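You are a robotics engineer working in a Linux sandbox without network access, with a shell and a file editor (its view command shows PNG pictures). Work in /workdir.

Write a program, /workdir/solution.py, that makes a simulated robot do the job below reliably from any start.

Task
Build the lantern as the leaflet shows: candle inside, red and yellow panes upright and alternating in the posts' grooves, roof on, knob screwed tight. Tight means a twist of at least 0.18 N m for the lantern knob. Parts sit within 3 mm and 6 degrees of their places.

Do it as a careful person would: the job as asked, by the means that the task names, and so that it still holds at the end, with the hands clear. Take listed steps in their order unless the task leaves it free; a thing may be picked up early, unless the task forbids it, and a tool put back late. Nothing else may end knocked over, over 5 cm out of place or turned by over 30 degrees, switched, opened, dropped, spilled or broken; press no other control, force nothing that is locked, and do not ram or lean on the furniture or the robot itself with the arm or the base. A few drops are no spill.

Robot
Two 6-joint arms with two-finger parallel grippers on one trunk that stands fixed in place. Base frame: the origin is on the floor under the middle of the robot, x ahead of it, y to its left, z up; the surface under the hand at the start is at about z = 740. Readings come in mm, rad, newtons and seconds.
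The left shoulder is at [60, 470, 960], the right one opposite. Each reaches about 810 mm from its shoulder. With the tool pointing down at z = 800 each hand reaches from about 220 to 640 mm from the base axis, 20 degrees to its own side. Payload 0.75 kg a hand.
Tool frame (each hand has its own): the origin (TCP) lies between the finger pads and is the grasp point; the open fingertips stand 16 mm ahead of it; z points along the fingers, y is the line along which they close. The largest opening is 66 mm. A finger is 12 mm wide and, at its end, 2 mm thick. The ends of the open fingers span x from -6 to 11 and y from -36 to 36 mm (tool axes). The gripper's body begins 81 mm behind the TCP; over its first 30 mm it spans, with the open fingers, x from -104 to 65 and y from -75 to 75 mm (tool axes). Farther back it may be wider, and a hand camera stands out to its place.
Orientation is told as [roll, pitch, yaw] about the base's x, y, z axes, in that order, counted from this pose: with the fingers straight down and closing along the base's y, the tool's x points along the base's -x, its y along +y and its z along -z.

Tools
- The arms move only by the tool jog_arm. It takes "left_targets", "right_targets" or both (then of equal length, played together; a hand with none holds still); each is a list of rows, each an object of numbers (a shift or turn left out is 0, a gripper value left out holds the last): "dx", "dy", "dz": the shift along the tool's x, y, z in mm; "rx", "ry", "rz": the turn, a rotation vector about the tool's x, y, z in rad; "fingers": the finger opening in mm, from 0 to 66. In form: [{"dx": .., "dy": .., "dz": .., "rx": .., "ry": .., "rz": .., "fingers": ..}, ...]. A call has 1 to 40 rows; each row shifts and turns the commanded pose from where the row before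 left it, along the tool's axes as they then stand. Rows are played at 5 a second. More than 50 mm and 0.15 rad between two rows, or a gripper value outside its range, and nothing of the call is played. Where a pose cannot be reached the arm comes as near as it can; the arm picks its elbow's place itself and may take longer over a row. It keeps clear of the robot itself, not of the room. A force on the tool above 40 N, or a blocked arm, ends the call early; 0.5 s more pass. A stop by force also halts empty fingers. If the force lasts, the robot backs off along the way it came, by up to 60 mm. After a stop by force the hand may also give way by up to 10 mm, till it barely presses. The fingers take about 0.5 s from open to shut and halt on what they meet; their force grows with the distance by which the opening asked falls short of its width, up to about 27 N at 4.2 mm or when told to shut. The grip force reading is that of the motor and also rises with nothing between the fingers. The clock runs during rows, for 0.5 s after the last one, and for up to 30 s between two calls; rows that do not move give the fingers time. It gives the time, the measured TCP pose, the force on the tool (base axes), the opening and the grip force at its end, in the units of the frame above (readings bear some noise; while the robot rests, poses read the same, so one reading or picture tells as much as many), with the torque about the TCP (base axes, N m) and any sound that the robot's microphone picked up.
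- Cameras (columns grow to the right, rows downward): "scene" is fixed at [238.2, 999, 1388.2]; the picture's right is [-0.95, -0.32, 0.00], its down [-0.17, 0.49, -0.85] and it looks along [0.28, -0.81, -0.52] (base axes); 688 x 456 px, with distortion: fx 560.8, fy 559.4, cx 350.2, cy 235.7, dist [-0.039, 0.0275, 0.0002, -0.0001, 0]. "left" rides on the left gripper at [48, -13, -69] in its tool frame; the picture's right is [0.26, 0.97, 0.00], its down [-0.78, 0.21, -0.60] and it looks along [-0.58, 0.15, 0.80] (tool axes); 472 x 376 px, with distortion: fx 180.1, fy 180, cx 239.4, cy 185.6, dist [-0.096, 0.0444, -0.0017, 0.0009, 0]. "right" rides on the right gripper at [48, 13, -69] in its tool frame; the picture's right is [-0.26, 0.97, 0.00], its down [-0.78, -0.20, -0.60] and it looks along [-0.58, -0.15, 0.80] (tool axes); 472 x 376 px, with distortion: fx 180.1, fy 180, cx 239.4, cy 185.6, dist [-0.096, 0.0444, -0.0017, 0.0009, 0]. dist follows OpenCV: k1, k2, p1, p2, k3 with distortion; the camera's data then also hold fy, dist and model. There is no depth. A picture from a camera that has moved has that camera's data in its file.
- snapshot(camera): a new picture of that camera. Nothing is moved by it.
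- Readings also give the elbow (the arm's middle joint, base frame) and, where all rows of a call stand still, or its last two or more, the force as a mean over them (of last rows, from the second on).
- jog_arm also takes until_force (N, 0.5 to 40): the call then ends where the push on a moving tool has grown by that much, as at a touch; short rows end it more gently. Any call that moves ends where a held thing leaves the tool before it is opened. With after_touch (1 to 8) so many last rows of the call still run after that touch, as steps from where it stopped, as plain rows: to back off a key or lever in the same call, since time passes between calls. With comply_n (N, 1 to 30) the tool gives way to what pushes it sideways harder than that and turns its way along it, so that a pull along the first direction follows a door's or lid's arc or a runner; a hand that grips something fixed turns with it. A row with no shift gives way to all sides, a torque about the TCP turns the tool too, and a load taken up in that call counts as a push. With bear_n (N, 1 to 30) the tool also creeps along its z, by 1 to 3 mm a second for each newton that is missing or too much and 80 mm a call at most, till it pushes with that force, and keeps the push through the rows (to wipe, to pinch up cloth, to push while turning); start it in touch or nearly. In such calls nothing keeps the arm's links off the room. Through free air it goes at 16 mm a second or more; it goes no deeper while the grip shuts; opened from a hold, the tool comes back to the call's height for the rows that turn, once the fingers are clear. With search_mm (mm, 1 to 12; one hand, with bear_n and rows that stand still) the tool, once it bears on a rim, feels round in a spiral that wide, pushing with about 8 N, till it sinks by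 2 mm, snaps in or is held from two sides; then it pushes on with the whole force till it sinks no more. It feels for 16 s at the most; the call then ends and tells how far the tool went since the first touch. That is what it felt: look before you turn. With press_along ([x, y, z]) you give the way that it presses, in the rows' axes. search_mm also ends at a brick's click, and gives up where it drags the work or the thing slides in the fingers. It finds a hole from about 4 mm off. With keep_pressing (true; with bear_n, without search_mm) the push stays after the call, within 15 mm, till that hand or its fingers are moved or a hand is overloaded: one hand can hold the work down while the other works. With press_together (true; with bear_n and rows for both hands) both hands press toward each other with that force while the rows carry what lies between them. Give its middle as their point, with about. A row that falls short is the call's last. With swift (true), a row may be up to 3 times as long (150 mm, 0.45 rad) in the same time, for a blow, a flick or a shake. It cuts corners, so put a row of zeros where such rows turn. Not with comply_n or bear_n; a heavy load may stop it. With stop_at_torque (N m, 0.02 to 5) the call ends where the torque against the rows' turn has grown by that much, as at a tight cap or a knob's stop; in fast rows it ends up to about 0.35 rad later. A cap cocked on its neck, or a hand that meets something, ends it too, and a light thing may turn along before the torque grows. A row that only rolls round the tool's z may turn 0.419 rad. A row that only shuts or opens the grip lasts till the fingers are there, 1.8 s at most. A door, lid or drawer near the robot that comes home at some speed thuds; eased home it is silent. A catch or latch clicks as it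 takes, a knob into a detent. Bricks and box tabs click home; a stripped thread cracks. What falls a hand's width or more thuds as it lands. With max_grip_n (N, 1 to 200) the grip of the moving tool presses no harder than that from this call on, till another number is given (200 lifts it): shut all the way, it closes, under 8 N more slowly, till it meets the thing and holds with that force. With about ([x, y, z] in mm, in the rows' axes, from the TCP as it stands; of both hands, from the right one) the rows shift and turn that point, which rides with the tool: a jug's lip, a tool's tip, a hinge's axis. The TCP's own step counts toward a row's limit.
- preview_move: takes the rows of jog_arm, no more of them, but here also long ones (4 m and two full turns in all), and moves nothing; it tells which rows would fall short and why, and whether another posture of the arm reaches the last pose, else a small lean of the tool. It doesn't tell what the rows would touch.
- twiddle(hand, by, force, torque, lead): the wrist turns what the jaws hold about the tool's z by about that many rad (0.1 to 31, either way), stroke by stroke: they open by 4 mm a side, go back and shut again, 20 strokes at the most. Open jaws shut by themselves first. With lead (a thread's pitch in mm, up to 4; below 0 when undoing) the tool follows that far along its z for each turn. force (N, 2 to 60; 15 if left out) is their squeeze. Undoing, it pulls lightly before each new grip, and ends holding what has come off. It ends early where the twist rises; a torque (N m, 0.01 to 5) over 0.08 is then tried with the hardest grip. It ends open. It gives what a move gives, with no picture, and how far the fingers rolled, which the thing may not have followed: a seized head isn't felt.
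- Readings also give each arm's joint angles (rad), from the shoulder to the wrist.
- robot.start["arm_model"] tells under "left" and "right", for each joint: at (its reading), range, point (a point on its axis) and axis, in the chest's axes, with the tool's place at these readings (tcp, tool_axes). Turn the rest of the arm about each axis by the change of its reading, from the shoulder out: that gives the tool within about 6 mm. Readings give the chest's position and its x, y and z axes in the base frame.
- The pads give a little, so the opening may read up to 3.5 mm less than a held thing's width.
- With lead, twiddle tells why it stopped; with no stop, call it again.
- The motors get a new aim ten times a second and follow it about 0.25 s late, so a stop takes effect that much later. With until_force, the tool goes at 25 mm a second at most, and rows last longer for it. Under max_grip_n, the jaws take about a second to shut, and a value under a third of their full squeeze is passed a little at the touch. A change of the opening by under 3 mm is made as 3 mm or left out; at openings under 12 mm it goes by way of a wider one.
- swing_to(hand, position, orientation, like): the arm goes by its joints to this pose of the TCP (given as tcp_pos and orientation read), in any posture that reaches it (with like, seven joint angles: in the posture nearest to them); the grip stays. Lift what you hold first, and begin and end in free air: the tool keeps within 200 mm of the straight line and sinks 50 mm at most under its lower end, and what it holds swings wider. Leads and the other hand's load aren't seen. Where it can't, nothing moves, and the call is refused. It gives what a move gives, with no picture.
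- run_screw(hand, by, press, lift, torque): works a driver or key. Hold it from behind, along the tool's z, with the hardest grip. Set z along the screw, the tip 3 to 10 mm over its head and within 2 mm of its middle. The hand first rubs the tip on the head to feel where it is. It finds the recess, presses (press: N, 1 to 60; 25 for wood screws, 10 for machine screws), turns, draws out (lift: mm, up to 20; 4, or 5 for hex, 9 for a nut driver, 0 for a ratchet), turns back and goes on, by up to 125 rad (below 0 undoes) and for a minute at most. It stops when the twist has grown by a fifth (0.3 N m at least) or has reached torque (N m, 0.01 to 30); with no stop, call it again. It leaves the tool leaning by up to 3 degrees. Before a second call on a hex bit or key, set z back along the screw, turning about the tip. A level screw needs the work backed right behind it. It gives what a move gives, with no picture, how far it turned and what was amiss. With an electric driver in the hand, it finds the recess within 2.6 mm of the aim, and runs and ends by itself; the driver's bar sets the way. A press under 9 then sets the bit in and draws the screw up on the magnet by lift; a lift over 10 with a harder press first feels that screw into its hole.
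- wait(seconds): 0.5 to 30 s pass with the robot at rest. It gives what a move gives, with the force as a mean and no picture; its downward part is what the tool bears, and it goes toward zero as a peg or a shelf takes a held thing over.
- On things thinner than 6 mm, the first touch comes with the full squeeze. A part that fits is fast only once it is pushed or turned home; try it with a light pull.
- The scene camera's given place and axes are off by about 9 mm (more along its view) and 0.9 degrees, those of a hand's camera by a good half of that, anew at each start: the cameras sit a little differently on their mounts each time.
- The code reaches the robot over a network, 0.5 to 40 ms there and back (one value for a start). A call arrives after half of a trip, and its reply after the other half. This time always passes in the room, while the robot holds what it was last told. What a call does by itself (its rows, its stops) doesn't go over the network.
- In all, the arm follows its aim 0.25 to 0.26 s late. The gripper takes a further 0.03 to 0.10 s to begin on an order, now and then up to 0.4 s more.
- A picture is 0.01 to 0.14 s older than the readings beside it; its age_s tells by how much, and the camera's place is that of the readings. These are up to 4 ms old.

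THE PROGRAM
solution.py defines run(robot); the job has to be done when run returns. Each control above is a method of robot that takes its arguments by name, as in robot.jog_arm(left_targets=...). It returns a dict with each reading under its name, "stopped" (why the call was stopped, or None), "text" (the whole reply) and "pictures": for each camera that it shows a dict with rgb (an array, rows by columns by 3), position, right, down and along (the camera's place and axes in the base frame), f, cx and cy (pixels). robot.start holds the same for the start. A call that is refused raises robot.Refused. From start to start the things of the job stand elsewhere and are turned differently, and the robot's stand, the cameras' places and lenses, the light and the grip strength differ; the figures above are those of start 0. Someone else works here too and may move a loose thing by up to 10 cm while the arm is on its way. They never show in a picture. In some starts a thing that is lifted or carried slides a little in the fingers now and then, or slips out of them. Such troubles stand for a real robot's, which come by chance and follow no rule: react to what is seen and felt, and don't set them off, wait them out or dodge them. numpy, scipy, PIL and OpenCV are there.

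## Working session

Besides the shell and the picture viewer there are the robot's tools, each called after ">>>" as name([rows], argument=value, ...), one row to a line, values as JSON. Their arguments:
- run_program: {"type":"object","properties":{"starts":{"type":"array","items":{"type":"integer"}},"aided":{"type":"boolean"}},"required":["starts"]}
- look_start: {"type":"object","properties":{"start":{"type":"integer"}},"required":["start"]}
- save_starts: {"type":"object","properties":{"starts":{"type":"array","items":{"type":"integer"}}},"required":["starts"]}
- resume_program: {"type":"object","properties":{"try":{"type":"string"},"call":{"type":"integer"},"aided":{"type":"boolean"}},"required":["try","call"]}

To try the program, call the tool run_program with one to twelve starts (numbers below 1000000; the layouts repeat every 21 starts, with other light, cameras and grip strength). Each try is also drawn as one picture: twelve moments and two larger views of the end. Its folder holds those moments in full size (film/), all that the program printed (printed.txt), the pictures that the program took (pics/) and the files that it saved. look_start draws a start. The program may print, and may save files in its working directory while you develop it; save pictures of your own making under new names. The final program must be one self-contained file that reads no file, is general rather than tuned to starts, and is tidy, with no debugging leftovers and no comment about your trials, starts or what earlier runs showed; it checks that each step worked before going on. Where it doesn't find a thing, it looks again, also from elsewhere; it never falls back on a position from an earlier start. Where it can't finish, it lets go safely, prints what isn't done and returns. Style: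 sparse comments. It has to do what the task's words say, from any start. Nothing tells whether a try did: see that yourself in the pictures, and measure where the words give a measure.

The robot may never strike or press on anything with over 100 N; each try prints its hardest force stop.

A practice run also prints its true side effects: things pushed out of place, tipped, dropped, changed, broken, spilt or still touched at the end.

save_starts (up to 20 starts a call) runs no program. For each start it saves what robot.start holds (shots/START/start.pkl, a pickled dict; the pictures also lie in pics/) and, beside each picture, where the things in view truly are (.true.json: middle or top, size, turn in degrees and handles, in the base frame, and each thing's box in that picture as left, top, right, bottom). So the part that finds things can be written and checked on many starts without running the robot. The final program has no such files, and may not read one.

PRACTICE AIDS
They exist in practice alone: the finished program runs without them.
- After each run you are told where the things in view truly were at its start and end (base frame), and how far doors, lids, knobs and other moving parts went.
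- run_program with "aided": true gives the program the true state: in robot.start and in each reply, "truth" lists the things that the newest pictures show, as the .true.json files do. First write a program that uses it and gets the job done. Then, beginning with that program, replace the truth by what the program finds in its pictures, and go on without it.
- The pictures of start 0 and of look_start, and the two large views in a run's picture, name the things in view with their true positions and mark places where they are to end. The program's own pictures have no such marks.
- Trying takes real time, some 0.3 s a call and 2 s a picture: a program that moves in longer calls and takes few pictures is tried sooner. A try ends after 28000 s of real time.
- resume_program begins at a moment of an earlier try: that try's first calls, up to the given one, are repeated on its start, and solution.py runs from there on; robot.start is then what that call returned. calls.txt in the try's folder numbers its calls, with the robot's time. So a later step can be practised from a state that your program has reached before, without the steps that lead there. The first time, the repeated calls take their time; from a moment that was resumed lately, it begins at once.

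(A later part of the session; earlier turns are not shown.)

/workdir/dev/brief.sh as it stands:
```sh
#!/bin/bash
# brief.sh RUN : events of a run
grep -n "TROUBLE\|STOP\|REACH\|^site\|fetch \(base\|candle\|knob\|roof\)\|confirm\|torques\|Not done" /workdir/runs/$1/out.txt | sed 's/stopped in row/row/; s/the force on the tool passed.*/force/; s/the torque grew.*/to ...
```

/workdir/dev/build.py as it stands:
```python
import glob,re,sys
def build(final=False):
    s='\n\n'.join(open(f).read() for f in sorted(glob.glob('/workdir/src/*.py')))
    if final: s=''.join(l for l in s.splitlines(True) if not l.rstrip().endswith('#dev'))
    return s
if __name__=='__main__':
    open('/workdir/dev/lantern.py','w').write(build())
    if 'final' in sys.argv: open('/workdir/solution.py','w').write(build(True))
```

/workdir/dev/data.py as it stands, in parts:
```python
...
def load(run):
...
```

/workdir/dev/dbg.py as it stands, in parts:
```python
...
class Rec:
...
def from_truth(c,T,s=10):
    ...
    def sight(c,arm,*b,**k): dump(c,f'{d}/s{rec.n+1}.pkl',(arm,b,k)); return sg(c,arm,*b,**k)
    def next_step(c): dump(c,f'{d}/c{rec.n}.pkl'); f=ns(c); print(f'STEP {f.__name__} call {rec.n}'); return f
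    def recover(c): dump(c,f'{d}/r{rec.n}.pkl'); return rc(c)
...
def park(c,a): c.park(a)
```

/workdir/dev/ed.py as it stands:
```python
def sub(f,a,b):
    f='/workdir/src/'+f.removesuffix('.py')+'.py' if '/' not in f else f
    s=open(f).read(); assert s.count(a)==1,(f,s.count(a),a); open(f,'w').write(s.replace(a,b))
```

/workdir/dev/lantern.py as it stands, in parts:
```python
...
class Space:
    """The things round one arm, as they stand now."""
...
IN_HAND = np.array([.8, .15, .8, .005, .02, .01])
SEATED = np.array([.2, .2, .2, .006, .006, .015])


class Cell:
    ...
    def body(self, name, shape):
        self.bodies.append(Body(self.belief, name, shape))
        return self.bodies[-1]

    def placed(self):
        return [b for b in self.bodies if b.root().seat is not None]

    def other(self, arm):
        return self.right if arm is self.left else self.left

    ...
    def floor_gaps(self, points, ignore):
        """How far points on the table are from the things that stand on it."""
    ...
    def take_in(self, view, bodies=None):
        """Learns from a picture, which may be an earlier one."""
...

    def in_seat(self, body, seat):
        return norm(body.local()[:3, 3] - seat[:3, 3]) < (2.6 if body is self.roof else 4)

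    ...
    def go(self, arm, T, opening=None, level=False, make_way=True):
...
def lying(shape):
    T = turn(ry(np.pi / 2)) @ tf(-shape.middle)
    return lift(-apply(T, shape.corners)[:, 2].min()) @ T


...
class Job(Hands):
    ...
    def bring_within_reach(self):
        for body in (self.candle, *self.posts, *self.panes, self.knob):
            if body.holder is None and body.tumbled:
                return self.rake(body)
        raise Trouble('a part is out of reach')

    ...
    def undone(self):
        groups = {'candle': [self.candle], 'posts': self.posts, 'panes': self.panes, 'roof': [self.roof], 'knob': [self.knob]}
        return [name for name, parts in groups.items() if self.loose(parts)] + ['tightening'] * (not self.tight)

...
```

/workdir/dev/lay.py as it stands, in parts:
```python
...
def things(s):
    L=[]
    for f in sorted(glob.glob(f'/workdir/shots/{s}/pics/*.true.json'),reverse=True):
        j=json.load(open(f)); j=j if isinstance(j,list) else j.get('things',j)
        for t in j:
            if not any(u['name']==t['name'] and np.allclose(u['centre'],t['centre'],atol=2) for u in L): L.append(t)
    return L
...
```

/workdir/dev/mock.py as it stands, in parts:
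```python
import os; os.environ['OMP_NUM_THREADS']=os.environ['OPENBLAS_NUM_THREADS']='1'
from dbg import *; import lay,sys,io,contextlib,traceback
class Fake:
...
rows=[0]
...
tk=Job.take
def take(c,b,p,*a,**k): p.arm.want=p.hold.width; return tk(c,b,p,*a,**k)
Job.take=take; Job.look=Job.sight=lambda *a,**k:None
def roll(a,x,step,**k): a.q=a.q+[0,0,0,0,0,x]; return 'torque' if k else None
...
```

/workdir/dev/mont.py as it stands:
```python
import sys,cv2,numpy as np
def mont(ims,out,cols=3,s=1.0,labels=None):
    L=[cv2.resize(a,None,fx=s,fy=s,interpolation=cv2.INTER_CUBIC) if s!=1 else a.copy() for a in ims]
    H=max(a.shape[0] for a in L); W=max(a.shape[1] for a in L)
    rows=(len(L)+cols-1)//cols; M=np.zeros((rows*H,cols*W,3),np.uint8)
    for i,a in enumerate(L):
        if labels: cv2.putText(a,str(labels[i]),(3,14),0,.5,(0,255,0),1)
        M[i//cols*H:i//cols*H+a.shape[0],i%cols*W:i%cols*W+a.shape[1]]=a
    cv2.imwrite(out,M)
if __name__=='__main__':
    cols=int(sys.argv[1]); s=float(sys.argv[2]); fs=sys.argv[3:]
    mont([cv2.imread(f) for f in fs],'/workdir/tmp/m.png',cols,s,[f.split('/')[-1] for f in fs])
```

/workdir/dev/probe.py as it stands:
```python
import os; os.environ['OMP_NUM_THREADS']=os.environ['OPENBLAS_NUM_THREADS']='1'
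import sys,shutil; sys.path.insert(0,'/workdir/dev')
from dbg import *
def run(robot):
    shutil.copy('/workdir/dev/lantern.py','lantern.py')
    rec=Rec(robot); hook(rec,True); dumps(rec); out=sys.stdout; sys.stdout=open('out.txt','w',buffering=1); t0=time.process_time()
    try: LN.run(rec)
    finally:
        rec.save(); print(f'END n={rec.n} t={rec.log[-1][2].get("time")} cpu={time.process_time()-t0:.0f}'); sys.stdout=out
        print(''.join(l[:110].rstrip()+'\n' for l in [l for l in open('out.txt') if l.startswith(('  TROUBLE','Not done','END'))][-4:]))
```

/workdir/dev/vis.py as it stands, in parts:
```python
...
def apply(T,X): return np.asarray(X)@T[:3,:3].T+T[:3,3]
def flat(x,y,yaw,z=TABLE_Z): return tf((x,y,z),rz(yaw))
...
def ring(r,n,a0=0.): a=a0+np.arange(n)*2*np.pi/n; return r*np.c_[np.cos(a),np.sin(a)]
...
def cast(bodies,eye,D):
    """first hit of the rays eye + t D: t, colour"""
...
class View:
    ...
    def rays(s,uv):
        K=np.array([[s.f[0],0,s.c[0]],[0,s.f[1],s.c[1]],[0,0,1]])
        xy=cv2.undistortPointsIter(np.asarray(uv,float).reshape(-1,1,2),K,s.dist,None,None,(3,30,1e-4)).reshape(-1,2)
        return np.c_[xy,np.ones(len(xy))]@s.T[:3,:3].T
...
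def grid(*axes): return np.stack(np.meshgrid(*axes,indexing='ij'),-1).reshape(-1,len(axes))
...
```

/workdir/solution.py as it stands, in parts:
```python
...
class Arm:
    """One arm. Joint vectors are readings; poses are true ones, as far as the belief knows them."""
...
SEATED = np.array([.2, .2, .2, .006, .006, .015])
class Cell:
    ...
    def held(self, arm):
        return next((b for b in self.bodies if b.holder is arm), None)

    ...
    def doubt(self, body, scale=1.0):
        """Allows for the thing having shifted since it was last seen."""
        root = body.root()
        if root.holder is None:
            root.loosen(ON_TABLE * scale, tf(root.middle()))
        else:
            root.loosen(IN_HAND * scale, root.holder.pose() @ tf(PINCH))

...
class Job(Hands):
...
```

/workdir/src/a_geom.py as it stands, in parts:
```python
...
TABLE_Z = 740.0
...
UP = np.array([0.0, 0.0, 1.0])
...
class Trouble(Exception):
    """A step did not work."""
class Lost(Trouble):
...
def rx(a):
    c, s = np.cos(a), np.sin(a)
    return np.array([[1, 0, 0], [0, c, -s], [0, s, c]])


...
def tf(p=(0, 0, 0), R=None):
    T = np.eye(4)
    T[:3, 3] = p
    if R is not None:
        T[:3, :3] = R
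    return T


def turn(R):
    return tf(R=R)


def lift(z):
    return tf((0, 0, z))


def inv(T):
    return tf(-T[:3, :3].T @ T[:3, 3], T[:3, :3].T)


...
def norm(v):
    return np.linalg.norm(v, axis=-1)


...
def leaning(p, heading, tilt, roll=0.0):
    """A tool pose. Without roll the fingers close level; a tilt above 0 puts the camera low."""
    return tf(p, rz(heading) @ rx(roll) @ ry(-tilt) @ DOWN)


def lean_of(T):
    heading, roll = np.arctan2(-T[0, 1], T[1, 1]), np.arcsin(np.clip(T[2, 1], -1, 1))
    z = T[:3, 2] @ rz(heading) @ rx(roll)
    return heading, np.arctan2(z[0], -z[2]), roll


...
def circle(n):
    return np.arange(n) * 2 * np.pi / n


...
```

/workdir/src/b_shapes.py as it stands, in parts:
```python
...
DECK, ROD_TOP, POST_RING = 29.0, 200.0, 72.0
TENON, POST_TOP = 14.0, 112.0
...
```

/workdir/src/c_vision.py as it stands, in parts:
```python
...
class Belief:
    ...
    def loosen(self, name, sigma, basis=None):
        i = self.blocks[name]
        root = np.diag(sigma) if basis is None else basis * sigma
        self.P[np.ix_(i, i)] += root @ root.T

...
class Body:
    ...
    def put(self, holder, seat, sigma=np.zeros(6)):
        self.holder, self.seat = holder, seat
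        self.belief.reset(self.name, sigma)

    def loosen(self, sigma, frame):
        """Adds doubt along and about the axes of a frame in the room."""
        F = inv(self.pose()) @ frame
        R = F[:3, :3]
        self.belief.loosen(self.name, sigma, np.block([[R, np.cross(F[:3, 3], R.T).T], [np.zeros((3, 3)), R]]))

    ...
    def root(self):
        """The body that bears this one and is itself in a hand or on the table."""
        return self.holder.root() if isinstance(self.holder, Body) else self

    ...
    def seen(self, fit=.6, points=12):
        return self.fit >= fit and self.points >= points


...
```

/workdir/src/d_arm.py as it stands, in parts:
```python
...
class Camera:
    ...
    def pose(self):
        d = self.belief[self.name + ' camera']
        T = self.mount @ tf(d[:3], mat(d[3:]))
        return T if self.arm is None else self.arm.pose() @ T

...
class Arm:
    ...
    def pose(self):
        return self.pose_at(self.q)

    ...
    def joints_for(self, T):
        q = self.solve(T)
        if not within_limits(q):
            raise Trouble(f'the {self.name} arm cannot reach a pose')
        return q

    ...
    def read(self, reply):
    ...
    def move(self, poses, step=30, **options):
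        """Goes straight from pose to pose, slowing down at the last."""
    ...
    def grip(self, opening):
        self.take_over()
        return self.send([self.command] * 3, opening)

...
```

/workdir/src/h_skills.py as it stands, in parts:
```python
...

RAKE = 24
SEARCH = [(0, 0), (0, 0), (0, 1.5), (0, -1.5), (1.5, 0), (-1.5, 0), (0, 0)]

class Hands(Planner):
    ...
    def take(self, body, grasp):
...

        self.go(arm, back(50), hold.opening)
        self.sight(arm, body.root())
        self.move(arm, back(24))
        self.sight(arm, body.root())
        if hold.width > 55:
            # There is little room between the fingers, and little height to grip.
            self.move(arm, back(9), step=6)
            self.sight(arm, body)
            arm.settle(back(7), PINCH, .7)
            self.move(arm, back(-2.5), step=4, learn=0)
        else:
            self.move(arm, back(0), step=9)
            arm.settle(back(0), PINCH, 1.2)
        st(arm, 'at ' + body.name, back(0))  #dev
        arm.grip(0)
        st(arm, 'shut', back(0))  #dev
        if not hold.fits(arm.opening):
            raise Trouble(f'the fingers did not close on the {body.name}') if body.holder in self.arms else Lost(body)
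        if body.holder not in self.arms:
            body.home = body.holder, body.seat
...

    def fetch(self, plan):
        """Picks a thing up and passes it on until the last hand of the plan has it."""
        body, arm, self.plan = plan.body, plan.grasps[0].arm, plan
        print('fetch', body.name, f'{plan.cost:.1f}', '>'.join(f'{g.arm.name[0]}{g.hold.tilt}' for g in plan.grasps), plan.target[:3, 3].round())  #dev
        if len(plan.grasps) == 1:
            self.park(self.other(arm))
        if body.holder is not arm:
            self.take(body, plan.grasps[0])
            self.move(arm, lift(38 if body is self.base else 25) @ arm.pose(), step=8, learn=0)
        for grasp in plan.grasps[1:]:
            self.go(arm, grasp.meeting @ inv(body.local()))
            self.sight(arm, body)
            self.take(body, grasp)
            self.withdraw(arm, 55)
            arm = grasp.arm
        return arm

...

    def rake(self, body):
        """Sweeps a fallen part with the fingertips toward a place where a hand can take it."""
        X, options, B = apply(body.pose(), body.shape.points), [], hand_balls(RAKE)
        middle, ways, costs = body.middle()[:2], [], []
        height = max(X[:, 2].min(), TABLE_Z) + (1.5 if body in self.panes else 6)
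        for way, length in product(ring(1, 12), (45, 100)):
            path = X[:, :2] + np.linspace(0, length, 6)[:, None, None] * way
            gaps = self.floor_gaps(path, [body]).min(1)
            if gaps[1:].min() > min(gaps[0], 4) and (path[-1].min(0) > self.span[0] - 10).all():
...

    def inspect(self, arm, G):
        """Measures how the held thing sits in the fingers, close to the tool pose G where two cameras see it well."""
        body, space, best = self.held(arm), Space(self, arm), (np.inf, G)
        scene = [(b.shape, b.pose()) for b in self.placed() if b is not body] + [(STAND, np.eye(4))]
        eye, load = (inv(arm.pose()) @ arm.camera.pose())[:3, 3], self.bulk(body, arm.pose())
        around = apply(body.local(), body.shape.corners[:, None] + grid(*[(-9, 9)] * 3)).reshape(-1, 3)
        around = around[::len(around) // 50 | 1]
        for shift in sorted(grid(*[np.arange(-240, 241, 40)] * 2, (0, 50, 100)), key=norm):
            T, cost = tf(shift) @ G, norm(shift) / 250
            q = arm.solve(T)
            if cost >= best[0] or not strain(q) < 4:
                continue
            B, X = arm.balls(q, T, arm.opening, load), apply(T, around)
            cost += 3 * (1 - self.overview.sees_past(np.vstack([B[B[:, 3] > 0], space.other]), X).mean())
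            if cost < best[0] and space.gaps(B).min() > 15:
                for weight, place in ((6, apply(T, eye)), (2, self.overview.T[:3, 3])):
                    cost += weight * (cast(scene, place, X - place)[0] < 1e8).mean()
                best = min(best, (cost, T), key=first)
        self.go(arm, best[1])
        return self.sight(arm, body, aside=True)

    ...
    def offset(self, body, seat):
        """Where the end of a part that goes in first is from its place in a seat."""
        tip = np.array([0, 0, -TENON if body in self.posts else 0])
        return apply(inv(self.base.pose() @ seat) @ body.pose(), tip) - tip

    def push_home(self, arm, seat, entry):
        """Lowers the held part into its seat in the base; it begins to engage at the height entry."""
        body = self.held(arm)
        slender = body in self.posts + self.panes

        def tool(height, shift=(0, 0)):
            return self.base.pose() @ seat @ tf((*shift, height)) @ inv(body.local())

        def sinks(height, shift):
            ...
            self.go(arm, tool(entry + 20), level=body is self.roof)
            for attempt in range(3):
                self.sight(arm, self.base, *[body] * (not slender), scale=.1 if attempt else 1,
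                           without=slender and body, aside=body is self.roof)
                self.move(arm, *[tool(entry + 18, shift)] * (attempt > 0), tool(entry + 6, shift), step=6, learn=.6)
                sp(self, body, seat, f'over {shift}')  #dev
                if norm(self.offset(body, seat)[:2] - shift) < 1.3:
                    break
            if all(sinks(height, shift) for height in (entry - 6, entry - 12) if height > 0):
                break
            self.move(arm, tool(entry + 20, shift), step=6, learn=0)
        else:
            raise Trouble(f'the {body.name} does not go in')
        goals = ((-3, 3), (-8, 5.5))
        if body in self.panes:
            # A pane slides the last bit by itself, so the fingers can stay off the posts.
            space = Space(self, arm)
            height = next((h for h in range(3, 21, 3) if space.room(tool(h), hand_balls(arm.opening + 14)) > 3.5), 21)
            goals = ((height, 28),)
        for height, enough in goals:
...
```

View /workdir/tmp/m.png

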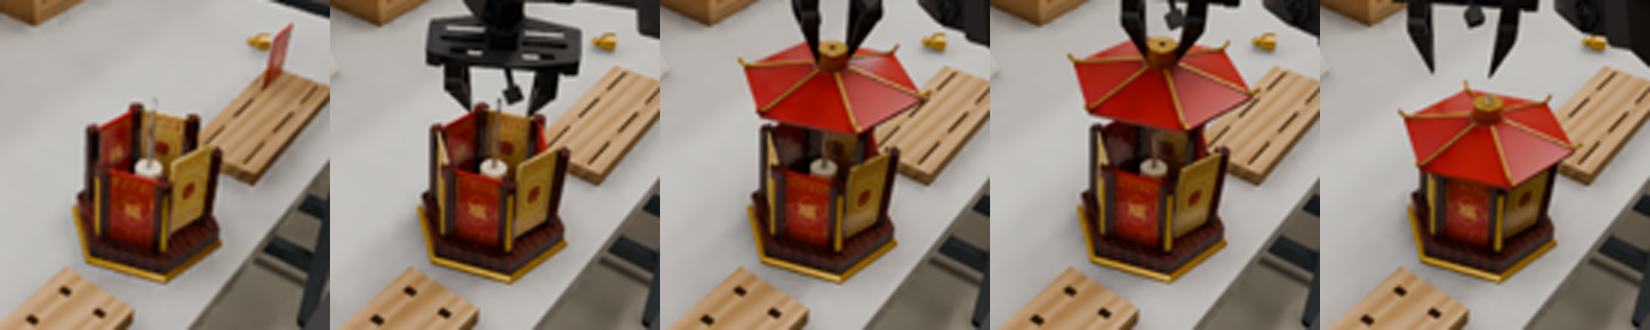

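```bash
cd /workdir && cat dev/tr.py; grep -n "TROUBLE" runs/027_start7/out.txt | head -3; python3 dev/tr.py 027_start7 post 160 170 2>&1 | cut -c1-260 | tail -14; grep -n "TROUBLE" runs/028_start12/out.txt runs/026_start4/out.txt| head -6 | cut -c1-160; cat dev/an.py; cat dev/m6.py
```

```text
"""truth changes over a run: tr.py RUN name [from to]  (prints states not seen before)"""
import sys,pickle,numpy as np
run,name=sys.argv[1:3]; a,b=(int(x) for x in (sys.argv[3:5] or (0,9999)))
L=pickle.load(open(f'/workdir/runs/{run}/log.pkl','rb')); seen=[]; out=[]
for n,(c,k,r) in enumerate(L):
    new=[]
    for t in r.get('truth') or ():
        if name in t['name']:
            v=np.r_[t['centre'],t['yaw'],t['tilt']].astype(float)
            if not any(np.abs(v-s).max()<.9 for s in seen): seen.append(v); new.append(' '.join(f'{x:.0f}' for x in v))
    if new and a<=n<=b: out.append(f"{n}:{' | '.join(new)}")
print('; '.join(out))
75:  TROUBLE 166 the post 0 is not where it was @mount_post/fit/insert/push_home/inspect/go/moved
76:  TROUBLE 167 no search yet @recover/recover/find
77:  TROUBLE 168 no search yet @recover/recover/find
165:360 393 836 176 0; 166:459 318 803 90 1; 167:459 318 803 90 0
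runs/028_start12/out.txt:15:  TROUBLE 47 the left arm was stopped: stopped in row 8 (left hand): the force on the tool passed its limit at 40 N (the readings ar
runs/028_start12/out.txt:220:  TROUBLE 439 the roof is not where it was @mount_roof/fit/fetch/move/moved
runs/026_start4/out.txt:11:  TROUBLE 38 the base is not where it was @place_base/shift/fetch/take/sight
runs/026_start4/out.txt:22:  TROUBLE 59 the base is not where it was @place_base/shift/set_down/move/moved
runs/026_start4/out.txt:25:  TROUBLE 67 a part is out of reach @mount_candle/mount/fit
runs/026_start4/out.txt:26:  TROUBLE 68 a part is out of reach @mount_candle/mount/fit
from rp import *
from dbg import *
from mont import mont
class One:
    Refused=Exception
    def __init__(s,run,n): s.d,s.L=logs(run); s.n=n
    def snapshot(s,camera):
        n=s.n+(s.L[s.n][1]['camera']!=camera); return {'pictures':{camera:picture(s.d,s.L,n)}}
from functools import lru_cache
logs=lru_cache(8)(load_log)
def at(run,n):
    rb=One(run,n); c,(arm,b,k)=undump(f'{rb.d}/ck/s{n}.pkl',rb); c.truth=rb.L[n][2].get('truth'); return c,arm,b,k
def sights(run): return sorted(int(f.split('/s')[-1][:-4]) for f in glob.glob(f'/workdir/runs/{run}/ck/s*.pkl'))
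def crop(view,X,size=300,k=None,outl=True,gain=1.0,bodies=None):
    uv=view.project(X); m=(uv.min(0)+uv.max(0))/2; k=k or size/(np.ptp(uv,axis=0).max()+16)
    M=np.array([[k,0,size/2-k*m[0]],[0,k,size/2-k*m[1]]]); im=cv2.warpAffine(view.rgb[...,::-1],M,(size,size),flags=cv2.INTER_CUBIC)
    if gain!=1: im=(255*(im/255.)**(1/gain)).astype('uint8')
    mk=cv2.warpAffine((~view.free).astype('uint8'),M,(size,size)); im[cv2.morphologyEx(mk,cv2.MORPH_GRADIENT,np.ones((2,2)))>0]=(255,120,0)
    for b,E in view.outlines.items() if outl else ():
        if bodies and b not in bodies: continue
        U=view.project(apply(b.pose(),E.X)); miss=np.abs(E.misses(view,b.pose()))
        for u,w,e in zip(U,E.weight,miss):
            x,y=np.round(M@[*u,1]).astype(int)
            if 0<x<size and 0<y<size: im[y-1:y+1,x-1:x+1]=(0,255,0) if w>0 and e<1 else (255,0,255)
    return im
def terr(c,body):
    """estimate minus truth of the body's middle, frames tied by the base (base axes)"""
    T=c.truth; B=[t for t in T if 'base' in t['name']]; n=body.name.split()[0]; L=[t for t in T if n in t['name'] and 'holder' not in t['name']]
    if not B or not L: return None
    m=body.middle()-c.base.middle(); t=min(L,key=lambda t:norm(np.subtract(t['centre'],B[0]['centre'])-m))
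    return m-np.subtract(t['centre'],B[0]['centre'])
def view_at(c,run,n):
    d,L=logs(run); cam=L[n][1]['camera']; c.robot=One(run,n)
    last=[r for k,_,r in L[:n] if k!='snapshot'][-1]
    for a in c.arms: a.read(last)
    c.truth=L[n][2].get('truth')
    return c.look_around([]) if cam=='scene' else c.look(getattr(c,cam),[])
def step(run,k=0):
    ns=sorted(int(f.split('/c')[-1][:-4]) for f in glob.glob(f'/workdir/runs/{run}/ck/c*.pkl')); return undump(f'/workdir/runs/{run}/ck/c{ns[k]}.pkl',One(run,0))[0]
def rect_(v,T,x0,x1,z0,z1,k=3,y=0):
    X=grid(np.arange(z1,z0,-1/k),(y,),np.arange(x0,x1,1/k))[:,::-1]; w=len(np.arange(x0,x1,1/k))
    return sample(v.rgb[...,::-1].copy(),v.project(apply(T,X)).reshape(-1,w,2))
from mock import *
rng=np.random.default_rng(int(sys.argv[1]))
for s in map(int,sys.argv[2:]):
  c=Job(Fake(pickle.load(open(f'/workdir/shots/{s}/start.pkl','rb')))); from_truth(c,lay.things(s))
  for a in c.arms: a.q=a.joints_for(leaning((330,a.side*520,1050),0,0))
  with contextlib.redirect_stdout(io.StringIO()):
    while c.undone()[0]=='candle': c.next_step()()
  for body in [c.posts[0]]*3+[c.panes[0]]*3:
    while 1:
        xy=c.base.pose()[:2,3]+rng.normal(0,130,2)
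        if c.floor_gaps(xy[None],[])[0]>65 and xy[0]>c.span[0,0]+20: break
    T=flat(*xy,rng.random()*6.28)@(lift(9)@turn(ry(np.pi/2))@lift(-50) if body in c.posts else lift(1.5)@turn(rx(np.pi/2))@lift(-54))
    h=body.holder,body.seat; body.put(None,T); body.tumbled=True; t=time.time()
    p=c.choose([body],POST_HANDLING,[c.base.pose()@post_seat(k) for k in range(6)],TENON) if body in c.posts else c.pane_plan(body.shape,0)
    print(s,body.name,xy.round(),p and (round(p.cost,1),'>'.join(f'{g.arm.name[0]}{g.hold.tilt}' for g in p.grasps)),round(time.time()-t),flush=True)
    if p is None:
        try: c.rake(body)
        except Trouble as e: print('   ',e,round(time.time()-t))
    body.put(*h)
```

```bash
cd /workdir && python3 - <<'E'
import pickle,glob,numpy as np
from collections import Counter
for f in sorted(glob.glob('runs/02[678]_start*/log.pkl')):
    L=pickle.load(open(f,'rb')); C=Counter(); P=Counter()
    for c,k,r in L:
        if c=='snapshot' and k['camera']=='scene':
            for t in r.get('truth') or ():
                if t['name'].endswith('post') and abs(t['centre'][2]-817)<1.5: C[t['tilt']]+=1
                if t['name'].endswith('pane') and abs(t['centre'][2]-824)<1.5: P[t['tilt']]+=1
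    if P: print(f[5:-8],dict(C),dict(P))
E
sed -n 1,165p src/e_space.py | grep -n "def \|class " ; sed -n '/^class Route/,$p' src/e_space.py
```

```text
026_start1 {0: 87} {0: 39}
026_start3 {0: 123} {0: 48}
026_start5 {0: 81} {0: 45}
027_start11 {0: 124} {0: 50}
027_start8 {0: 118} {0: 50}
027_start9 {0: 109, 1: 16} {0: 48, 1: 12}
028_start12 {0: 140} {0: 65}
028_start13 {0: 134} {0: 63}
028_start15 {0: 124} {0: 51}
028_start16 {0: 140} {0: 61}
028_start17 {0: 141} {0: 59}
3:def strain(q):
12:def station(T):
17:def station_pose(s):
21:def steps(a, b):
25:class Space:
28:    def __init__(self, cell, arm, ignore=(), alone=False):
44:    def gaps(self, B):
50:    def room(self, T, B):
53:    def tightness(self, postures, poses, opening, wish=14):
63:    def ranked(self, ways, opening, extra=0.0, limit=np.inf):
78:class Route:
81:    def __init__(self, space, opening, load, level=False):
84:    def balls(self, q):
87:    def room(self, q):
90:    def free(self, way, *ends):
100:    def rungs_above(self, q, longest):
114:    def ladder(self, q):
132:    def bridge(self, a, b, detour):
144:    def find(self, start, goal, attempts):
156:    def pace(self, way):
class Route:
    """The search for a free way between two postures. On a level way the tool keeps its tilt."""

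    def __init__(self, space, opening, load, level=False):
        self.space, self.arm, self.opening, self.load, self.level = space, space.arm, opening, load, level

    def balls(self, q):
        return self.arm.balls(q, self.arm.pose_at(q), self.opening, self.load)

    def room(self, q):
        return self.space.gaps(self.balls(q)).min()

    def free(self, way, *ends):
        """Whether the way gains room as it leaves its ends, and keeps it."""
        ends = [(self.balls(q), self.room(q)) for q in ends]
        for q in [*way[::4], *way]:
            B = self.balls(q)
            due = min(14, *[room - 1.5 + .15 * norm(B[:, :3] - end[:, :3]).max() for end, room in ends])
            if self.space.gaps(B).min() < due:
                return False
        return True

    def rungs_above(self, q, longest):
        """Postures a little higher than q, the best first; drawn inward where the arm's reach ends."""
        s = station(self.arm.pose_at(q))
        out = s[:3] - self.arm.shoulder + 20 * UP
        for side in [np.zeros(2), *ring(8, 8)]:
            xy = (out[:2] + side) * min(np.sqrt(longest ** 2 - out[2] ** 2) / norm(out[:2] + side), 1)
            exact = self.arm.solve(station_pose(np.r_[self.arm.shoulder + [*xy, out[2]], s[3:]]))
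            rung = np.clip(exact, LOW + .02, HIGH - .02)
            if np.abs(rung - q).max() < .5 and not (self.level and norm(rung - exact) > 0):
                yield rung, .1 * norm(side)
        if not self.level:
            for bend in (0, .04):
                yield q + [0, -.035 - bend / 2, bend, 0, 0, 0], 1.0

    def ladder(self, q):
        """Postures above one another that give way to things, and the heights of their wrists."""
        wrist = station(self.arm.pose_at(q))[:3] - self.arm.shoulder
        rungs, heights, least = [q], [wrist[2]], min(self.room(q) - 1.5, 6)
        while heights[-1] < 400 and len(rungs) < 40:
            most, best = least, None
            for q, cost in self.rungs_above(rungs[-1], max(585, norm(wrist))):
                room = min(self.room(q), self.room((q + rungs[-1]) / 2) + 1, 16) - cost
                if room > most:
                    most, best = room, q
                if most >= 15:
                    break
            if best is None:
                break
            rungs.append(best)
            heights.append(max(heights[-1], station(self.arm.pose_at(best))[2] - self.arm.shoulder[2]))
        return rungs, heights

    def bridge(self, a, b, detour):
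        if not self.level:
            middle = np.clip((a + b) / 2 + detour * [.2, .2, .25, .5, .4, .3], LOW + .15, HIGH - .15)
            return np.vstack([steps(a, middle), steps(middle, b)])
        A, B = station(self.arm.pose_at(a)), station(self.arm.pose_at(b))
        B[3] = A[3] + min(wrap(B[3] - A[3]) + np.array([-2, 0, 2]) * np.pi,
                          key=lambda spin: abs(spin + (b - a) @ [-1, 0, 0, .5, 0, 1]))
        t = np.linspace(0, 1, int(norm((B - A) / [15, 15, 15, .05, .05, .05])) + 8)[1:, None]
        S = A + t * (B - A) + np.sin(np.pi * t) * detour * [70, 70, 0, .5, 0, 0]
        way = self.arm.solve(np.array([station_pose(s) for s in S]))
        return way if within_limits(way) and np.abs(np.diff([a, *way, b], axis=0)).max() < .3 else None

    def find(self, start, goal, attempts):
        (up, ups), (down, downs) = self.ladder(start), self.ladder(goal)
        rng, floor = np.random.default_rng(0), max(ups[0], downs[0])
        heights = [-np.inf, min(ups[0], downs[0]) + 60, *np.arange(floor, max(ups[-1], downs[-1]) + 40, 40)]
        for attempt in range(attempts):
            height = heights[attempt % len(heights)]
            i, j = min(np.searchsorted(ups, height), len(up) - 1), min(np.searchsorted(downs, height), len(down) - 1)
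            bridge = self.bridge(up[i], down[j], rng.normal(0, min(attempt // len(heights) / 4, 1.3), 6))
            if bridge is not None and self.free(bridge, up[i], down[j]):
                return np.array([*up[:i + 1], *bridge, *down[:j][::-1]])
        return None

    def pace(self, way):
        """Spreads a way over rows, slower near things and at its ends."""
        B = np.array([self.balls(q) for q in way])
        length = norm(np.diff(B[..., :3], axis=0)).max(1)
        gone = np.cumsum(length) - length / 2
        room = np.array([self.space.gaps(b).min() for b in B])
        speed = np.minimum(.4 * (room[1:] + room[:-1]), 8 + .5 * np.minimum(2 * gone, length.sum() - gone))
        rows = np.maximum(length / np.clip(speed, 9, 25 if self.level else 46), norm(np.diff(way, axis=0)) / .14)
        clock = np.r_[0, np.cumsum(rows + 1e-6)]
        return np.array([np.interp(np.linspace(0, clock[-1], int(clock[-1]) + 2)[1:], clock, q) for q in way.T]).T
```

```bash
cd /workdir && sed -n 1,77p src/e_space.py; cat dev/ed.py; grep -n "PINCH\b.*=\|^HAND\b\|def hand_balls" -A0 src/*.py; sed -n '/^def leaning/,/^$/p;/^def cast/,/^$/p' src/a_geom.py | head -12; sed -n '/^def hand_balls/,/^$/p' src/d_arm.py
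```

```text
# ---------------------------------------------------------------- keeping clear

def strain(q):
    """How awkward a posture is: stretched out, or near a wrist's limit or dead point."""
    _, shoulder, elbow, swivel, pitch, roll = q.T
    excess = [shoulder - .9, 8 * (shoulder - 1.11), .95 - elbow, .7 - pitch, 3 * (.35 - pitch), pitch - 1.65, abs(roll) - 2.5]
    cost = ((np.maximum(excess, 0) / .3) ** 2).sum(0)
    fine = ((q > [-2, -1.5, .45, -2.4, .2, -2.82]) & (q < [2, 1.175, 2.75, 2.4, 2, 2.82])).all(-1)
    return np.where(fine, cost + (swivel / 1.8) ** 2 + (roll / 4) ** 2, np.inf)


def station(T):
    """A tool pose as the wrist's place and three angles."""
    return np.r_[apply(T, (0, 0, -HAND)), lean_of(T)]


def station_pose(s):
    return leaning(s[:3], *s[3:]) @ lift(HAND)


def steps(a, b):
    return np.linspace(a, b, int(np.abs((b - a) / [.04, .04, .05, .08, .08, .12]).max()) + 2)[1:]


class Space:
    """The things round one arm, as they stand now."""

    def __init__(self, cell, arm, ignore=(), alone=False):
        self.arm = arm
        wall = np.array([[-1, 0, 0], UP]), np.array([-240, TABLE_Z + ROD_TOP] if cell.span is None else [-cell.wall(), 1150])
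        planes = [(UP[None], np.array([TABLE_Z])), wall]
        planes += [(solid.normals, solid.offsets) for solid in STAND.solids]
        other = cell.other(arm)
        for body in cell.placed():
            T = body.pose()
            if body.root().holder is not arm and body.root() not in ignore and body not in ignore:
                for solid in body.shape.solids:
                    normals = solid.normals @ T[:3, :3].T
                    planes.append((normals, solid.offsets + normals @ T[:3, 3]))
        self.normals, self.offsets = (np.concatenate(v) for v in zip(*planes))
        self.starts = np.cumsum([0] + [len(offsets) for _, offsets in planes[:-1]])
        self.other = None if alone else other.balls(other.q, other.pose(), other.opening)

    def gaps(self, B):
        gaps = np.maximum.reduceat(self.normals @ B[:, :3].T - self.offsets[:, None], self.starts).min(0)
        if self.other is not None:
            gaps = np.minimum(gaps, (cdist(B[:, :3], self.other[:, :3]) - self.other[:, 3]).min(1))
        return gaps - B[:, 3]

    def room(self, T, B):
        return self.gaps(np.c_[apply(T, B[:, :3]), B[:, 3]]).min()

    def tightness(self, postures, poses, opening, wish=14):
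        room = np.inf
        for q, T in zip(postures, poses):
            B = self.arm.balls(q, T, opening)
            gaps = self.gaps(B)
            if gaps.min() < .5:
                return np.inf
            room = min(room, gaps[B[:, 3] > 8].min())
        return (1.5 * max(1 - room / wish, 0)) ** 2

    def ranked(self, ways, opening, extra=0.0, limit=np.inf):
        """Yields (cost, index), easiest first, for those ways (a few poses each) that the hand can pass."""
        postures = self.arm.solve(ways.reshape(-1, 4, 4))
        costs = strain(postures).reshape(ways.shape[:2]).max(1) + extra
        postures = postures.reshape(*ways.shape[:2], 6)
        smooth = np.abs(np.diff(postures, axis=1)).max((1, 2)) < 1.2
        queue = sorted((costs[k], k, False) for k in np.flatnonzero(smooth & (costs < limit)))
        while queue and queue[0][0] < limit:
            cost, k, checked = heappop(queue)
            if checked:
                yield cost, k
            else:
                heappush(queue, (cost + self.tightness(postures[k], ways[k], opening), k, True))


def sub(f,a,b):
    f='/workdir/src/'+f.removesuffix('.py')+'.py' if '/' not in f else f
    s=open(f).read(); assert s.count(a)==1,(f,s.count(a),a); open(f,'w').write(s.replace(a,b))
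src/d_arm.py:8:PINCH = np.array([3.5, 0, 10])
--
src/d_arm.py:35:def hand_balls(opening):
def leaning(p, heading, tilt, roll=0.0):
    """A tool pose. Without roll the fingers close level; a tilt above 0 puts the camera low."""
    return tf(p, rz(heading) @ rx(roll) @ ry(-tilt) @ DOWN)

def cast(scene, eye, rays):
    """Where the rays eye + t * ray first hit one of the (shape, pose) pairs, and the colour there."""
    t = np.full(len(rays), 1e9)
    colour = np.ones((len(rays), 3))
    ways = unit(rays)
    for shape, T in scene:
        to_middle = apply(T, shape.middle) - eye
        near = np.flatnonzero(to_middle @ to_middle - (ways @ to_middle) ** 2 < shape.radius ** 2)
def hand_balls(opening):
    finger = FINGER_BALLS + [0, opening / 2, 0, 0]
    return np.vstack([finger, finger * [1, -1, 1, 1], HAND_BALLS])
```

```bash
cd /workdir && sed -n 1,34p src/d_arm.py | grep -A7 "FINGER_BALLS =" ; cd dev && python3 - <<'E'
from ed import sub
import re
s=open('/workdir/src/h_skills.py').read()
a=s.index("    def rake(self"); b=s.index("    def inspect(self")
new='''    def drag(self, body):
        """Presses the fingertips on a fallen part and slides it toward a place where a hand can take it."""
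        X, middle, options, ways, costs = apply(body.pose(), body.shape.points), body.middle(), [], [], []
        top = middle + UP * (200 - cast([(body.shape, body.pose())], middle + 200 * UP, -UP[None])[0][0])
        touches = [leaning(top + 2.5 * UP, heading, tilt) @ tf(-TIP)
                   for heading, tilt in grid(circle(16), np.radians([0, -20, 20, -35, 40, -45, 55]))]
        for way, length in product(ring(1, 12), (50, 100, 150)):
            path = X[:, :2] + np.linspace(0, length, 8)[:, None, None] * way
            gaps = self.floor_gaps(path, [body]).min(1)
            if gaps[1:].min() > min(gaps[0], 4) and (path[-1].min(0) > self.span[0] - 10).all():
                reach = min(self.reach(arm, middle[:2] + length * way) for arm in self.arms)
                for G in touches:
                    E = tf((*length * way, 0)) @ G
                    ways.append([G @ lift(-40), G, E, E @ lift(-40)])
                    costs.append(max(reach - 500, 0) / 8 + max(60 - gaps[-1], 0) / 8 + length / 100)
        for arm in self.arms if ways else ():
            ranked = Space(self, arm, [body], alone=True).ranked(np.array(ways), 0, np.array(costs))
            options += [(cost, arm, ways[k]) for cost, k in islice(ranked, 1)]
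        if not options:
            raise Trouble(f'the {body.name} lies out of reach')
        _, arm, (before, start, end, after) = min(options, key=first)
        print('drag', body.name, arm.name, start[:3, 3].round(), end[:3, 3].round(), np.degrees(lean_of(start)).round())  #dev
        self.park(self.other(arm))
        self.go(arm, before, 40)
        self.sight(arm, body)
        start, end = (tf(body.middle() - middle - 8 * UP) @ G for G in (start, end))
        arm.grip(0)
        self.move(arm, start, step=6, learn=0)
        self.move(arm, end, step=6, learn=0)
        self.move(arm, after, step=9)
        body.put(None, tf(end[:3, 3] - start[:3, 3]) @ body.pose())
        raise Lost(body)

'''
s=s[:a]+new+s[b:]; s=s.replace("RAKE = 24\n","")
open('/workdir/src/h_skills.py','w').write(s)
sub('i_job','self.rake(body)','self.drag(body)')
sub('d_arm','PINCH = np.array([3.5, 0, 10])','PINCH, TIP = np.array([[3.5, 0, 10], [3.5, 0, 16]])')
sub('f_cell','''    def in_seat(self, body, seat):
''','''    def post_lean(self, views):
        """How far the top of any post in the base is pushed aside, as by a pane that has missed its groove."""
        x, P = self.belief.x.copy(), self.belief.P.copy()
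        posts = [post for post in self.posts if post.holder is self.base]
        for post in posts:
            post.loosen([0, 0, 0, .035, .035, .05], post.pose())
        for view in views:
            self.take_in(view, [b for b in self.placed() if b not in self.panes])
        leans = [POST_TOP * norm(self.belief[post.name][3:5]) for post in posts if post.seen()]
        print('    lean', ' '.join(f'{POST_TOP * norm(self.belief[p.name][3:5]):.1f}:{p.fit:.2f}/{p.points}' for p in posts))  #dev
        self.belief.x, self.belief.P = x, P
        return max(leans, default=0)

    def in_seat(self, body, seat):
''')
sub('h_skills','''            if all(sinks(height, shift) for height in (entry - 6, entry - 12) if height > 0):
                break
''','''            if all(sinks(height, shift) for height in (entry - 6, entry - 12) if height > 0):
                if body not in self.panes or self.in_grooves(arm, body):
                    break
''')
sub('h_skills','''    def push_home(self''','''    def in_grooves(self, arm, pane):
        return self.post_lean(self.sight(arm, self.base, without=pane)) < LEAN

    def push_home(self''')
sub('h_skills','''        self.sight(arm, body)
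        print('   seated', body.name, self.offset(body, seat).round(1), f'{body.fit:.2f}/{body.points}')  #dev
        if body.seen() and not self.in_seat(body, seat) and body is not self.knob:
            raise Lost(body)
''','''        views = self.sight(arm, body)
        print('   seated', body.name, self.offset(body, seat).round(1), f'{body.fit:.2f}/{body.points}')  #dev
        askew = body.seen() and not self.in_seat(body, seat) and body is not self.knob
        if askew or body in self.panes and self.post_lean(views) > LEAN:
            raise Lost(body)
''')
sub('f_cell','''SEATED = np.array([.2, .2, .2, .006, .006, .015])
''','''SEATED = np.array([.2, .2, .2, .006, .006, .015])
LEAN = 4.5
''')
sub('h_skills','''            self.take(body, plan.grasps[0])
            self.move(arm, lift(38 if body is self.base else 25) @ arm.pose(), step=8, learn=0)
''','''            height = self.way_out(body)
            self.take(body, plan.grasps[0])
            self.move(arm, lift(height) @ arm.pose(), step=8, learn=0)
''')
sub('h_skills','''    def fetch(self, plan):''','''    def way_out(self, body):
        """How far a thing has to be lifted straight up."""
        if body is self.base:
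            return 38
        X = apply(inv(self.base.pose()) @ body.pose(), body.shape.corners)
        off_centre = norm(X.mean(0)[:2])
        top = ROD_TOP if off_centre < 8 else DECK + POST_TOP if off_centre < POST_RING and body in self.panes else 0
        return max(25, top + 15 - X[:, 2].min())

    def fetch(self, plan):''')
sub('/workdir/dev/m6.py','c.rake(body)','c.drag(body)')
E
cd /workdir && python3 dev/build.py && cd dev && (timeout 500 python3 m6.py 1 0 3 & timeout 500 python3 m6.py 2 4 9; wait) 2>&1 | cut -c1-110
```

```text
FINGER_BALLS = np.vstack([finger_balls(z) for z in (14.5, 9, 2, -7, -18, -31, -46, -66)])
HAND_BALLS = np.vstack([
    balls((-31, -78, -103), (38, 78, -78), 12.5), balls((-36, -30, -205), (33, 30, -100), 30),
    balls((-109, -27, -138), (-50, 27, -78), 14), balls((34, -26, -90), (68, 26, -59), 12), (0, 0, -HAND, 48)])


4 post 0 [ 368. -179.] (np.float64(4.3), 'r-90>l0') 1
4 post 0 [570.  96.] None 0
drag post 0 left [568.  97. 777.] [618. 184. 777.] [-45.  20.   0.]
    the post 0 is not where it was 0
4 post 0 [689. -75.] None 0
    the post 0 lies out of reach 0
4 pane 0 [656.  39.] None 0
    the pane 0 lies out of reach 0
4 pane 0 [730. 174.] None 0
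    the pane 0 lies out of reach 0
4 pane 0 [741. 180.] None 0
0 post 0 [705.  28.] None 0
    the pane 0 lies out of reach 0
9 post 0 [805. 412.] None 0
    the post 0 lies out of reach 0
0 post 0 [695. 257.] (np.float64(10.3), 'l115>r30') 9
0 post 0 [544.  33.] None 0
drag post 0 left [541.  35. 777.] [616. 165. 777.] [-23.  20.   0.]
    the post 0 is not where it was 0
0 pane 0 [528. -42.] None 0
    the pane 0 lies out of reach 0
0 pane 0 [589. 134.] None 0
    the post 0 lies out of reach 0
9 post 0 [683. 523.] None 23
drag pane 0 left [587. 135. 762.] [587. 285. 762.] [-45.  20.   0.]
    the pane 0 is not where it was 0
0 pane 0 [517. 331.] (np.float64(9.6), 'l-90>r78>l-12') 18
3 post 0 [664. 168.] None 0
drag post 0 left [660. 174. 775.] [585. 304. 775.] [-67.  40.   0.]
    the post 0 is not where it was 1
3 post 0 [625. 175.] (np.float64(11.6), 'l-65>r30') 2
3 post 0 [692. 210.] (np.float64(12.3), 'l-45>r-90>l0') 14
3 pane 0 [607. 246.] (np.float64(9.8), 'l90>r78>l-12') 18
3 pane 0 [550.  34.] None 0
drag pane 0 left [542.  38. 759.] [517.  81. 759.] [158. -20.   0.]
    the pane 0 is not where it was 0
3 pane 0 [698.  44.] None 0
    the pane 0 lies out of reach 0
drag post 0 left [681. 525. 777.] [551. 600. 777.] [-23.  20.   0.]
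    the post 0 is not where it was 23
9 post 0 [504. 616.] (np.float64(11.2), 'l90>r90>l0') 47
9 pane 0 [790. 445.] None 0
    the pane 0 lies out of reach 0
9 pane 0 [708. 457.] None 0
drag pane 0 left [702. 462. 760.] [627. 592. 760.] [-45.  40.   0.]
    the pane 0 is not where it was 0
9 pane 0 [690. 595.] None 0
drag pane 0 left [688. 595. 762.] [538. 595. 762.] [-0. 20.  0.]
    the pane 0 is not where it was 0
```

```bash
cd /workdir/dev && python3 - <<'E'
from ed import sub
sub('f_find','''            body.put(holder, seat, SEATED * 6 + [0, 0, 3, 0, 0, 0])
            self.doubt(body)
''','''            wedged = body in self.panes and holder is self.base and self.post_lean([view]) > LEAN
            body.put(holder, seat, SEATED * 6 + [0, 1, 3, 0, 0, 0])
            self.doubt(body)
''')
sub('f_find','''if body.seen(.55, 20) and self.in_seat(body, seat):''','''if body.seen(.55, 20) and self.in_seat(body, seat) and not wedged:''')
sub('f_find','''if body.seen(.75, 30) else []''','''if body.seen(.75, 30) or wedged else []''')
E
cat > sab.py <<'E'
"""sabotage for dev runs. drops: {(kind, nth fetch): rows after the grip}; errors: {nth pane: twist added to the in-hand estimate}"""
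from dbg import *
from collections import Counter
def sabotage(rec,drops={},errors={},early=True):
    S=dict(left=None,n=Counter(),err=None,blind=False); fe=Job.fetch; tk=Job.take; ins=Job.inspect; pl=Arm.play; ig=Job.in_grooves
    def fetch(c,plan):
        kind=plan.body.name.split()[0]; fresh=plan.body.name not in S; S[plan.body.name]=1
        S['due']=S['err']=None; S['blind']=False
        if fresh:
            S['n'][kind]+=1; S['due']=drops.get((kind,S['n'][kind]))
            S['err']=errors.get(S['n'][kind]) if kind=='pane' else None
        return fe(c,plan)
    def take(c,b,g):
        tk(c,b,g)
        if S['due'] is not None: S['left'],S['due'],S['arm'],S['w']=S['due'],None,g.arm,g.hold.width
    def play(a,rows,**k):
        if S['left'] is not None and a is S['arm']:
            if S['left']<len(rows):
                i=S['left']; S['left']=None; rows=[dict(r) for r in rows]+[{'dx':0.} for _ in range(max(i+8-len(rows),0))]
                rows[i]['fingers']=float(min(S['w']+12,66)); rows[i+4]['fingers']=0.; print('  SABOTAGE drop',rec.n+1,i)
            else: S['left']-=len(rows)
        return pl(a,rows,**k)
    def inspect(c,arm,G):
        v=ins(c,arm,G); S['blind']=False
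        if S['err'] is not None:
            b=c.held(arm); e=S['err']; S['err']=None; S['blind']=not early; print('  SABOTAGE error',e)
            c.belief.x[c.belief.blocks[b.name]]+=np.array([e[0],e[1],0,e[1]/92,-e[0]/92,np.radians(e[2])])
            c.belief.loosen(b.name,np.zeros(6)); S['undo']=b,np.array([e[0],e[1],0,e[1]/92,-e[0]/92,np.radians(e[2])])
        return v
    def in_grooves(c,arm,p):
        ok=ig(c,arm,p); print('   in_grooves',ok)
        if not ok and not S['blind'] and S.get('undo'): b,d=S.pop('undo'); c.belief.x[c.belief.blocks[b.name]]-=d
        S.pop('undo',None)
        return ok or S['blind']
    Job.fetch=fetch; Job.take=take; Arm.play=play; Job.inspect=inspect; Job.in_grooves=in_grooves
E
cat > scen.py <<'E'
SCEN={
 1:dict(errors={1:(0,2.5,0),2:(4,0,0),3:(0,-4,0),4:(0,0,7),5:(-6,0,0),6:(0,5,0)},early=False),
 3:dict(errors={1:(0,4,0),2:(3,3,0),3:(0,2,5),4:(-3,-3,0),5:(8,0,0),6:(0,-6,0)},early=False),
 13:dict(drops={('post',1):12,('pane',2):12}),
 15:dict(drops={('post',3):20,('pane',1):22,('knob',1):14}),
 18:dict(drops={('candle',1):16,('post',5):7,('pane',4):17}),
 19:dict(drops={('pane',1):8,('pane',5):28,('roof',1):16}),
}
E
python3 - <<'E'
s=open('probe.py').read()
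if 'sabotage' not in s:
    s=s.replace("    try: LN.run(rec)","    from scen import SCEN; from sab import sabotage; S=SCEN.get(int(os.getcwd().split('start')[-1]))\n    if S: sabotage(rec,**S)\n    try: LN.run(rec)")
    open('probe.py','w').write(s)
E
cd /workdir && python3 dev/build.py && cp dev/probe.py solution.py && cd dev && sed -i 's/Job.look=Job.sight=lambda \*a,\*\*k:None/Job.look=Job.sight=lambda *a,**k:[]/' mock.py && timeout 500 python3 mock.py 13 19 | cut -c1-200; cd ..; sed -i 's/grep -n "TROUBLE/grep -n "SABOTAGE\\|TROUBLE/' dev/brief.sh
```

```text
13 ok cpu30 move642s | site [402.  56.] cost 4.6 now inf [] base:0.7/l-45 site [402.  56.] cost -2.9 now 3.1 [] candle:1.7/r-48 post:3.7/l-15 knob:10.2/r110>l0
19 ok cpu34 move607s | site [465. 169.] cost 0.5 now 2.0 [] candle:7.6/r66 pane:7.0/r-60>l22 knob:8.2/r-110>l0
```

```bash
cd /workdir/dev && cat > m7.py <<'E'
"""smoke test of the drop recovery on flat-shaded synthetic pictures: m7.py LAYOUT kind dx dy"""
import os; os.environ['OMP_NUM_THREADS']=os.environ['OPENBLAS_NUM_THREADS']='1'
from dbg import *
real=Job.look,Job.sight
from mock import *
s,kind=int(sys.argv[1]),sys.argv[2]
st0=pickle.load(open(f'/workdir/shots/{s}/start.pkl','rb')); c=Job(Fake(st0)); from_truth(c,lay.things(s),.5)
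for a in c.arms: a.q=a.joints_for(leaning((330,a.side*520,1050),0,0))
with contextlib.redirect_stdout(io.StringIO()):
    while c.undone()[0].rstrip('s')!=kind or not c.arranged: c.next_step()()
c.belief.P*=1e-4
Job.look,Job.sight=real
body={'post':c.posts[0],'pane':c.panes[1],'candle':c.candle,'knob':c.knob}[kind]; xy=body.root().middle()[:2]+[float(v) for v in sys.argv[3:5]]
truth=flat(*xy,1.)@(lift(1.5)@turn(rx(np.pi/2))@lift(-54) if kind=='pane' else lying(body.shape))
def snapshot(camera):
    p=dict(st0['pictures'][camera]); v=View(p); v.T=(c.scene if camera=='scene' else getattr(c,camera).camera).pose()
    scene=[(b.shape,truth if b is body and b.holder is None else b.pose()) for b in c.bodies]
    col=cast(scene,v.T[:3,3],v.rays(grid(np.arange(v.height),np.arange(v.width))[:,::-1]))[1].reshape(v.height,v.width,3)
    p['rgb']=np.clip(cv2.GaussianBlur(np.nan_to_num(col,nan=.6),(0,0),.6)*200,0,255).astype('uint8'); return {'pictures':{camera:p}}
c.robot.snapshot=snapshot; c.robot.wait=lambda **k:None; Arm.read=lambda *a:None
body.put(None,tf((*xy+40,TABLE_Z))); body.missing=True; t=time.time()
c.recover(); print('found',(inv(truth)@body.pose())[:3].round(1),round(time.time()-t))
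for _ in range(3):
    if body.holder is not c.base: c.next_step()()
print('holder',body.holder and body.holder.name,round(time.time()-t))
E
(timeout 560 python3 m7.py 13 post 20 150 > ../tmp/a.txt 2>&1 & timeout 560 python3 m7.py 13 pane -20 -210 > ../tmp/b.txt 2>&1; wait); grep -v "sight\|over\|tried\|home" ../tmp/a.txt | tail -22 | cut -c1-150; grep -v "sight\|over\|tried\|home" ../tmp/b.txt | tail -22 | cut -c1-150
```

```text
    carve post 0 0.6 [411. 407. 749.]
    carve post 0 0.7 [411. 407. 749.]
    pinned post 0 [0.3  0.18 0.28 0.36 0.29 0.27 0.35 0.32 0.33 0.25 0.38 0.35]
    carve post 0 -0.08 [406. 432. 786.]
    carve post 0 -0.16 [409. 444. 796.]
    carve post 0 -0.03 [406. 432. 788.]
    carve post 0 -0.05 [406. 432. 787.]
    carve post 0 -0.06 [368. 240. 802.]
    carve post 0 -0.01 [392.  96. 749.]
    carve post 0 -0.02 [361. 113. 766.]
Traceback (most recent call last):
  File "/workdir/dev/m7.py", line 22, in <module>
    (self.find if body.shape in SIGNS else self.find_fallen)(body)
    ~~~~~~~~~~~~~~~~~~~~~~~~~~~~~~~~~~~~~~~~~~~~~~~~~~~~~~~~^^^^^^
  File "/workdir/dev/lantern.py", line 1657, in find_fallen
    raise Trouble(f'the {body.name} cannot be found')
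lantern.Trouble: the post 0 cannot be found
    carve pane 1 0.58 [ 418. -456.  769.]
    carve pane 1 0.74 [ 416. -457.  742.]
    pinned pane 1 [0.43]
    carve pane 1 0.26 [ 422. -470.  779.]
    carve pane 1 0.15 [ 420. -467.  779.]
    carve pane 1 -0.05 [ 433. -439.  769.]
    carve pane 1 -0.05 [ 419. -433.  768.]
    carve pane 1 -0.05 [ 403. -437.  768.]
    carve pane 1 -0.03 [ 432. -440.  769.]
    carve pane 1 -0.04 [ 404. -437.  768.]
    carve pane 1 -0.03 [ 403. -437.  768.]
Traceback (most recent call last):
  File "/workdir/dev/m7.py", line 22, in <module>
    (self.find if body.shape in SIGNS else self.find_fallen)(body)
    ~~~~~~~~~~~~~~~~~~~~~~~~~~~~~~~~~~~~~~~~~~~~~~~~~~~~~~~~^^^^^^
  File "/workdir/dev/lantern.py", line 1657, in find_fallen
    raise Trouble(f'the {body.name} cannot be found')
lantern.Trouble: the pane 1 cannot be found
```

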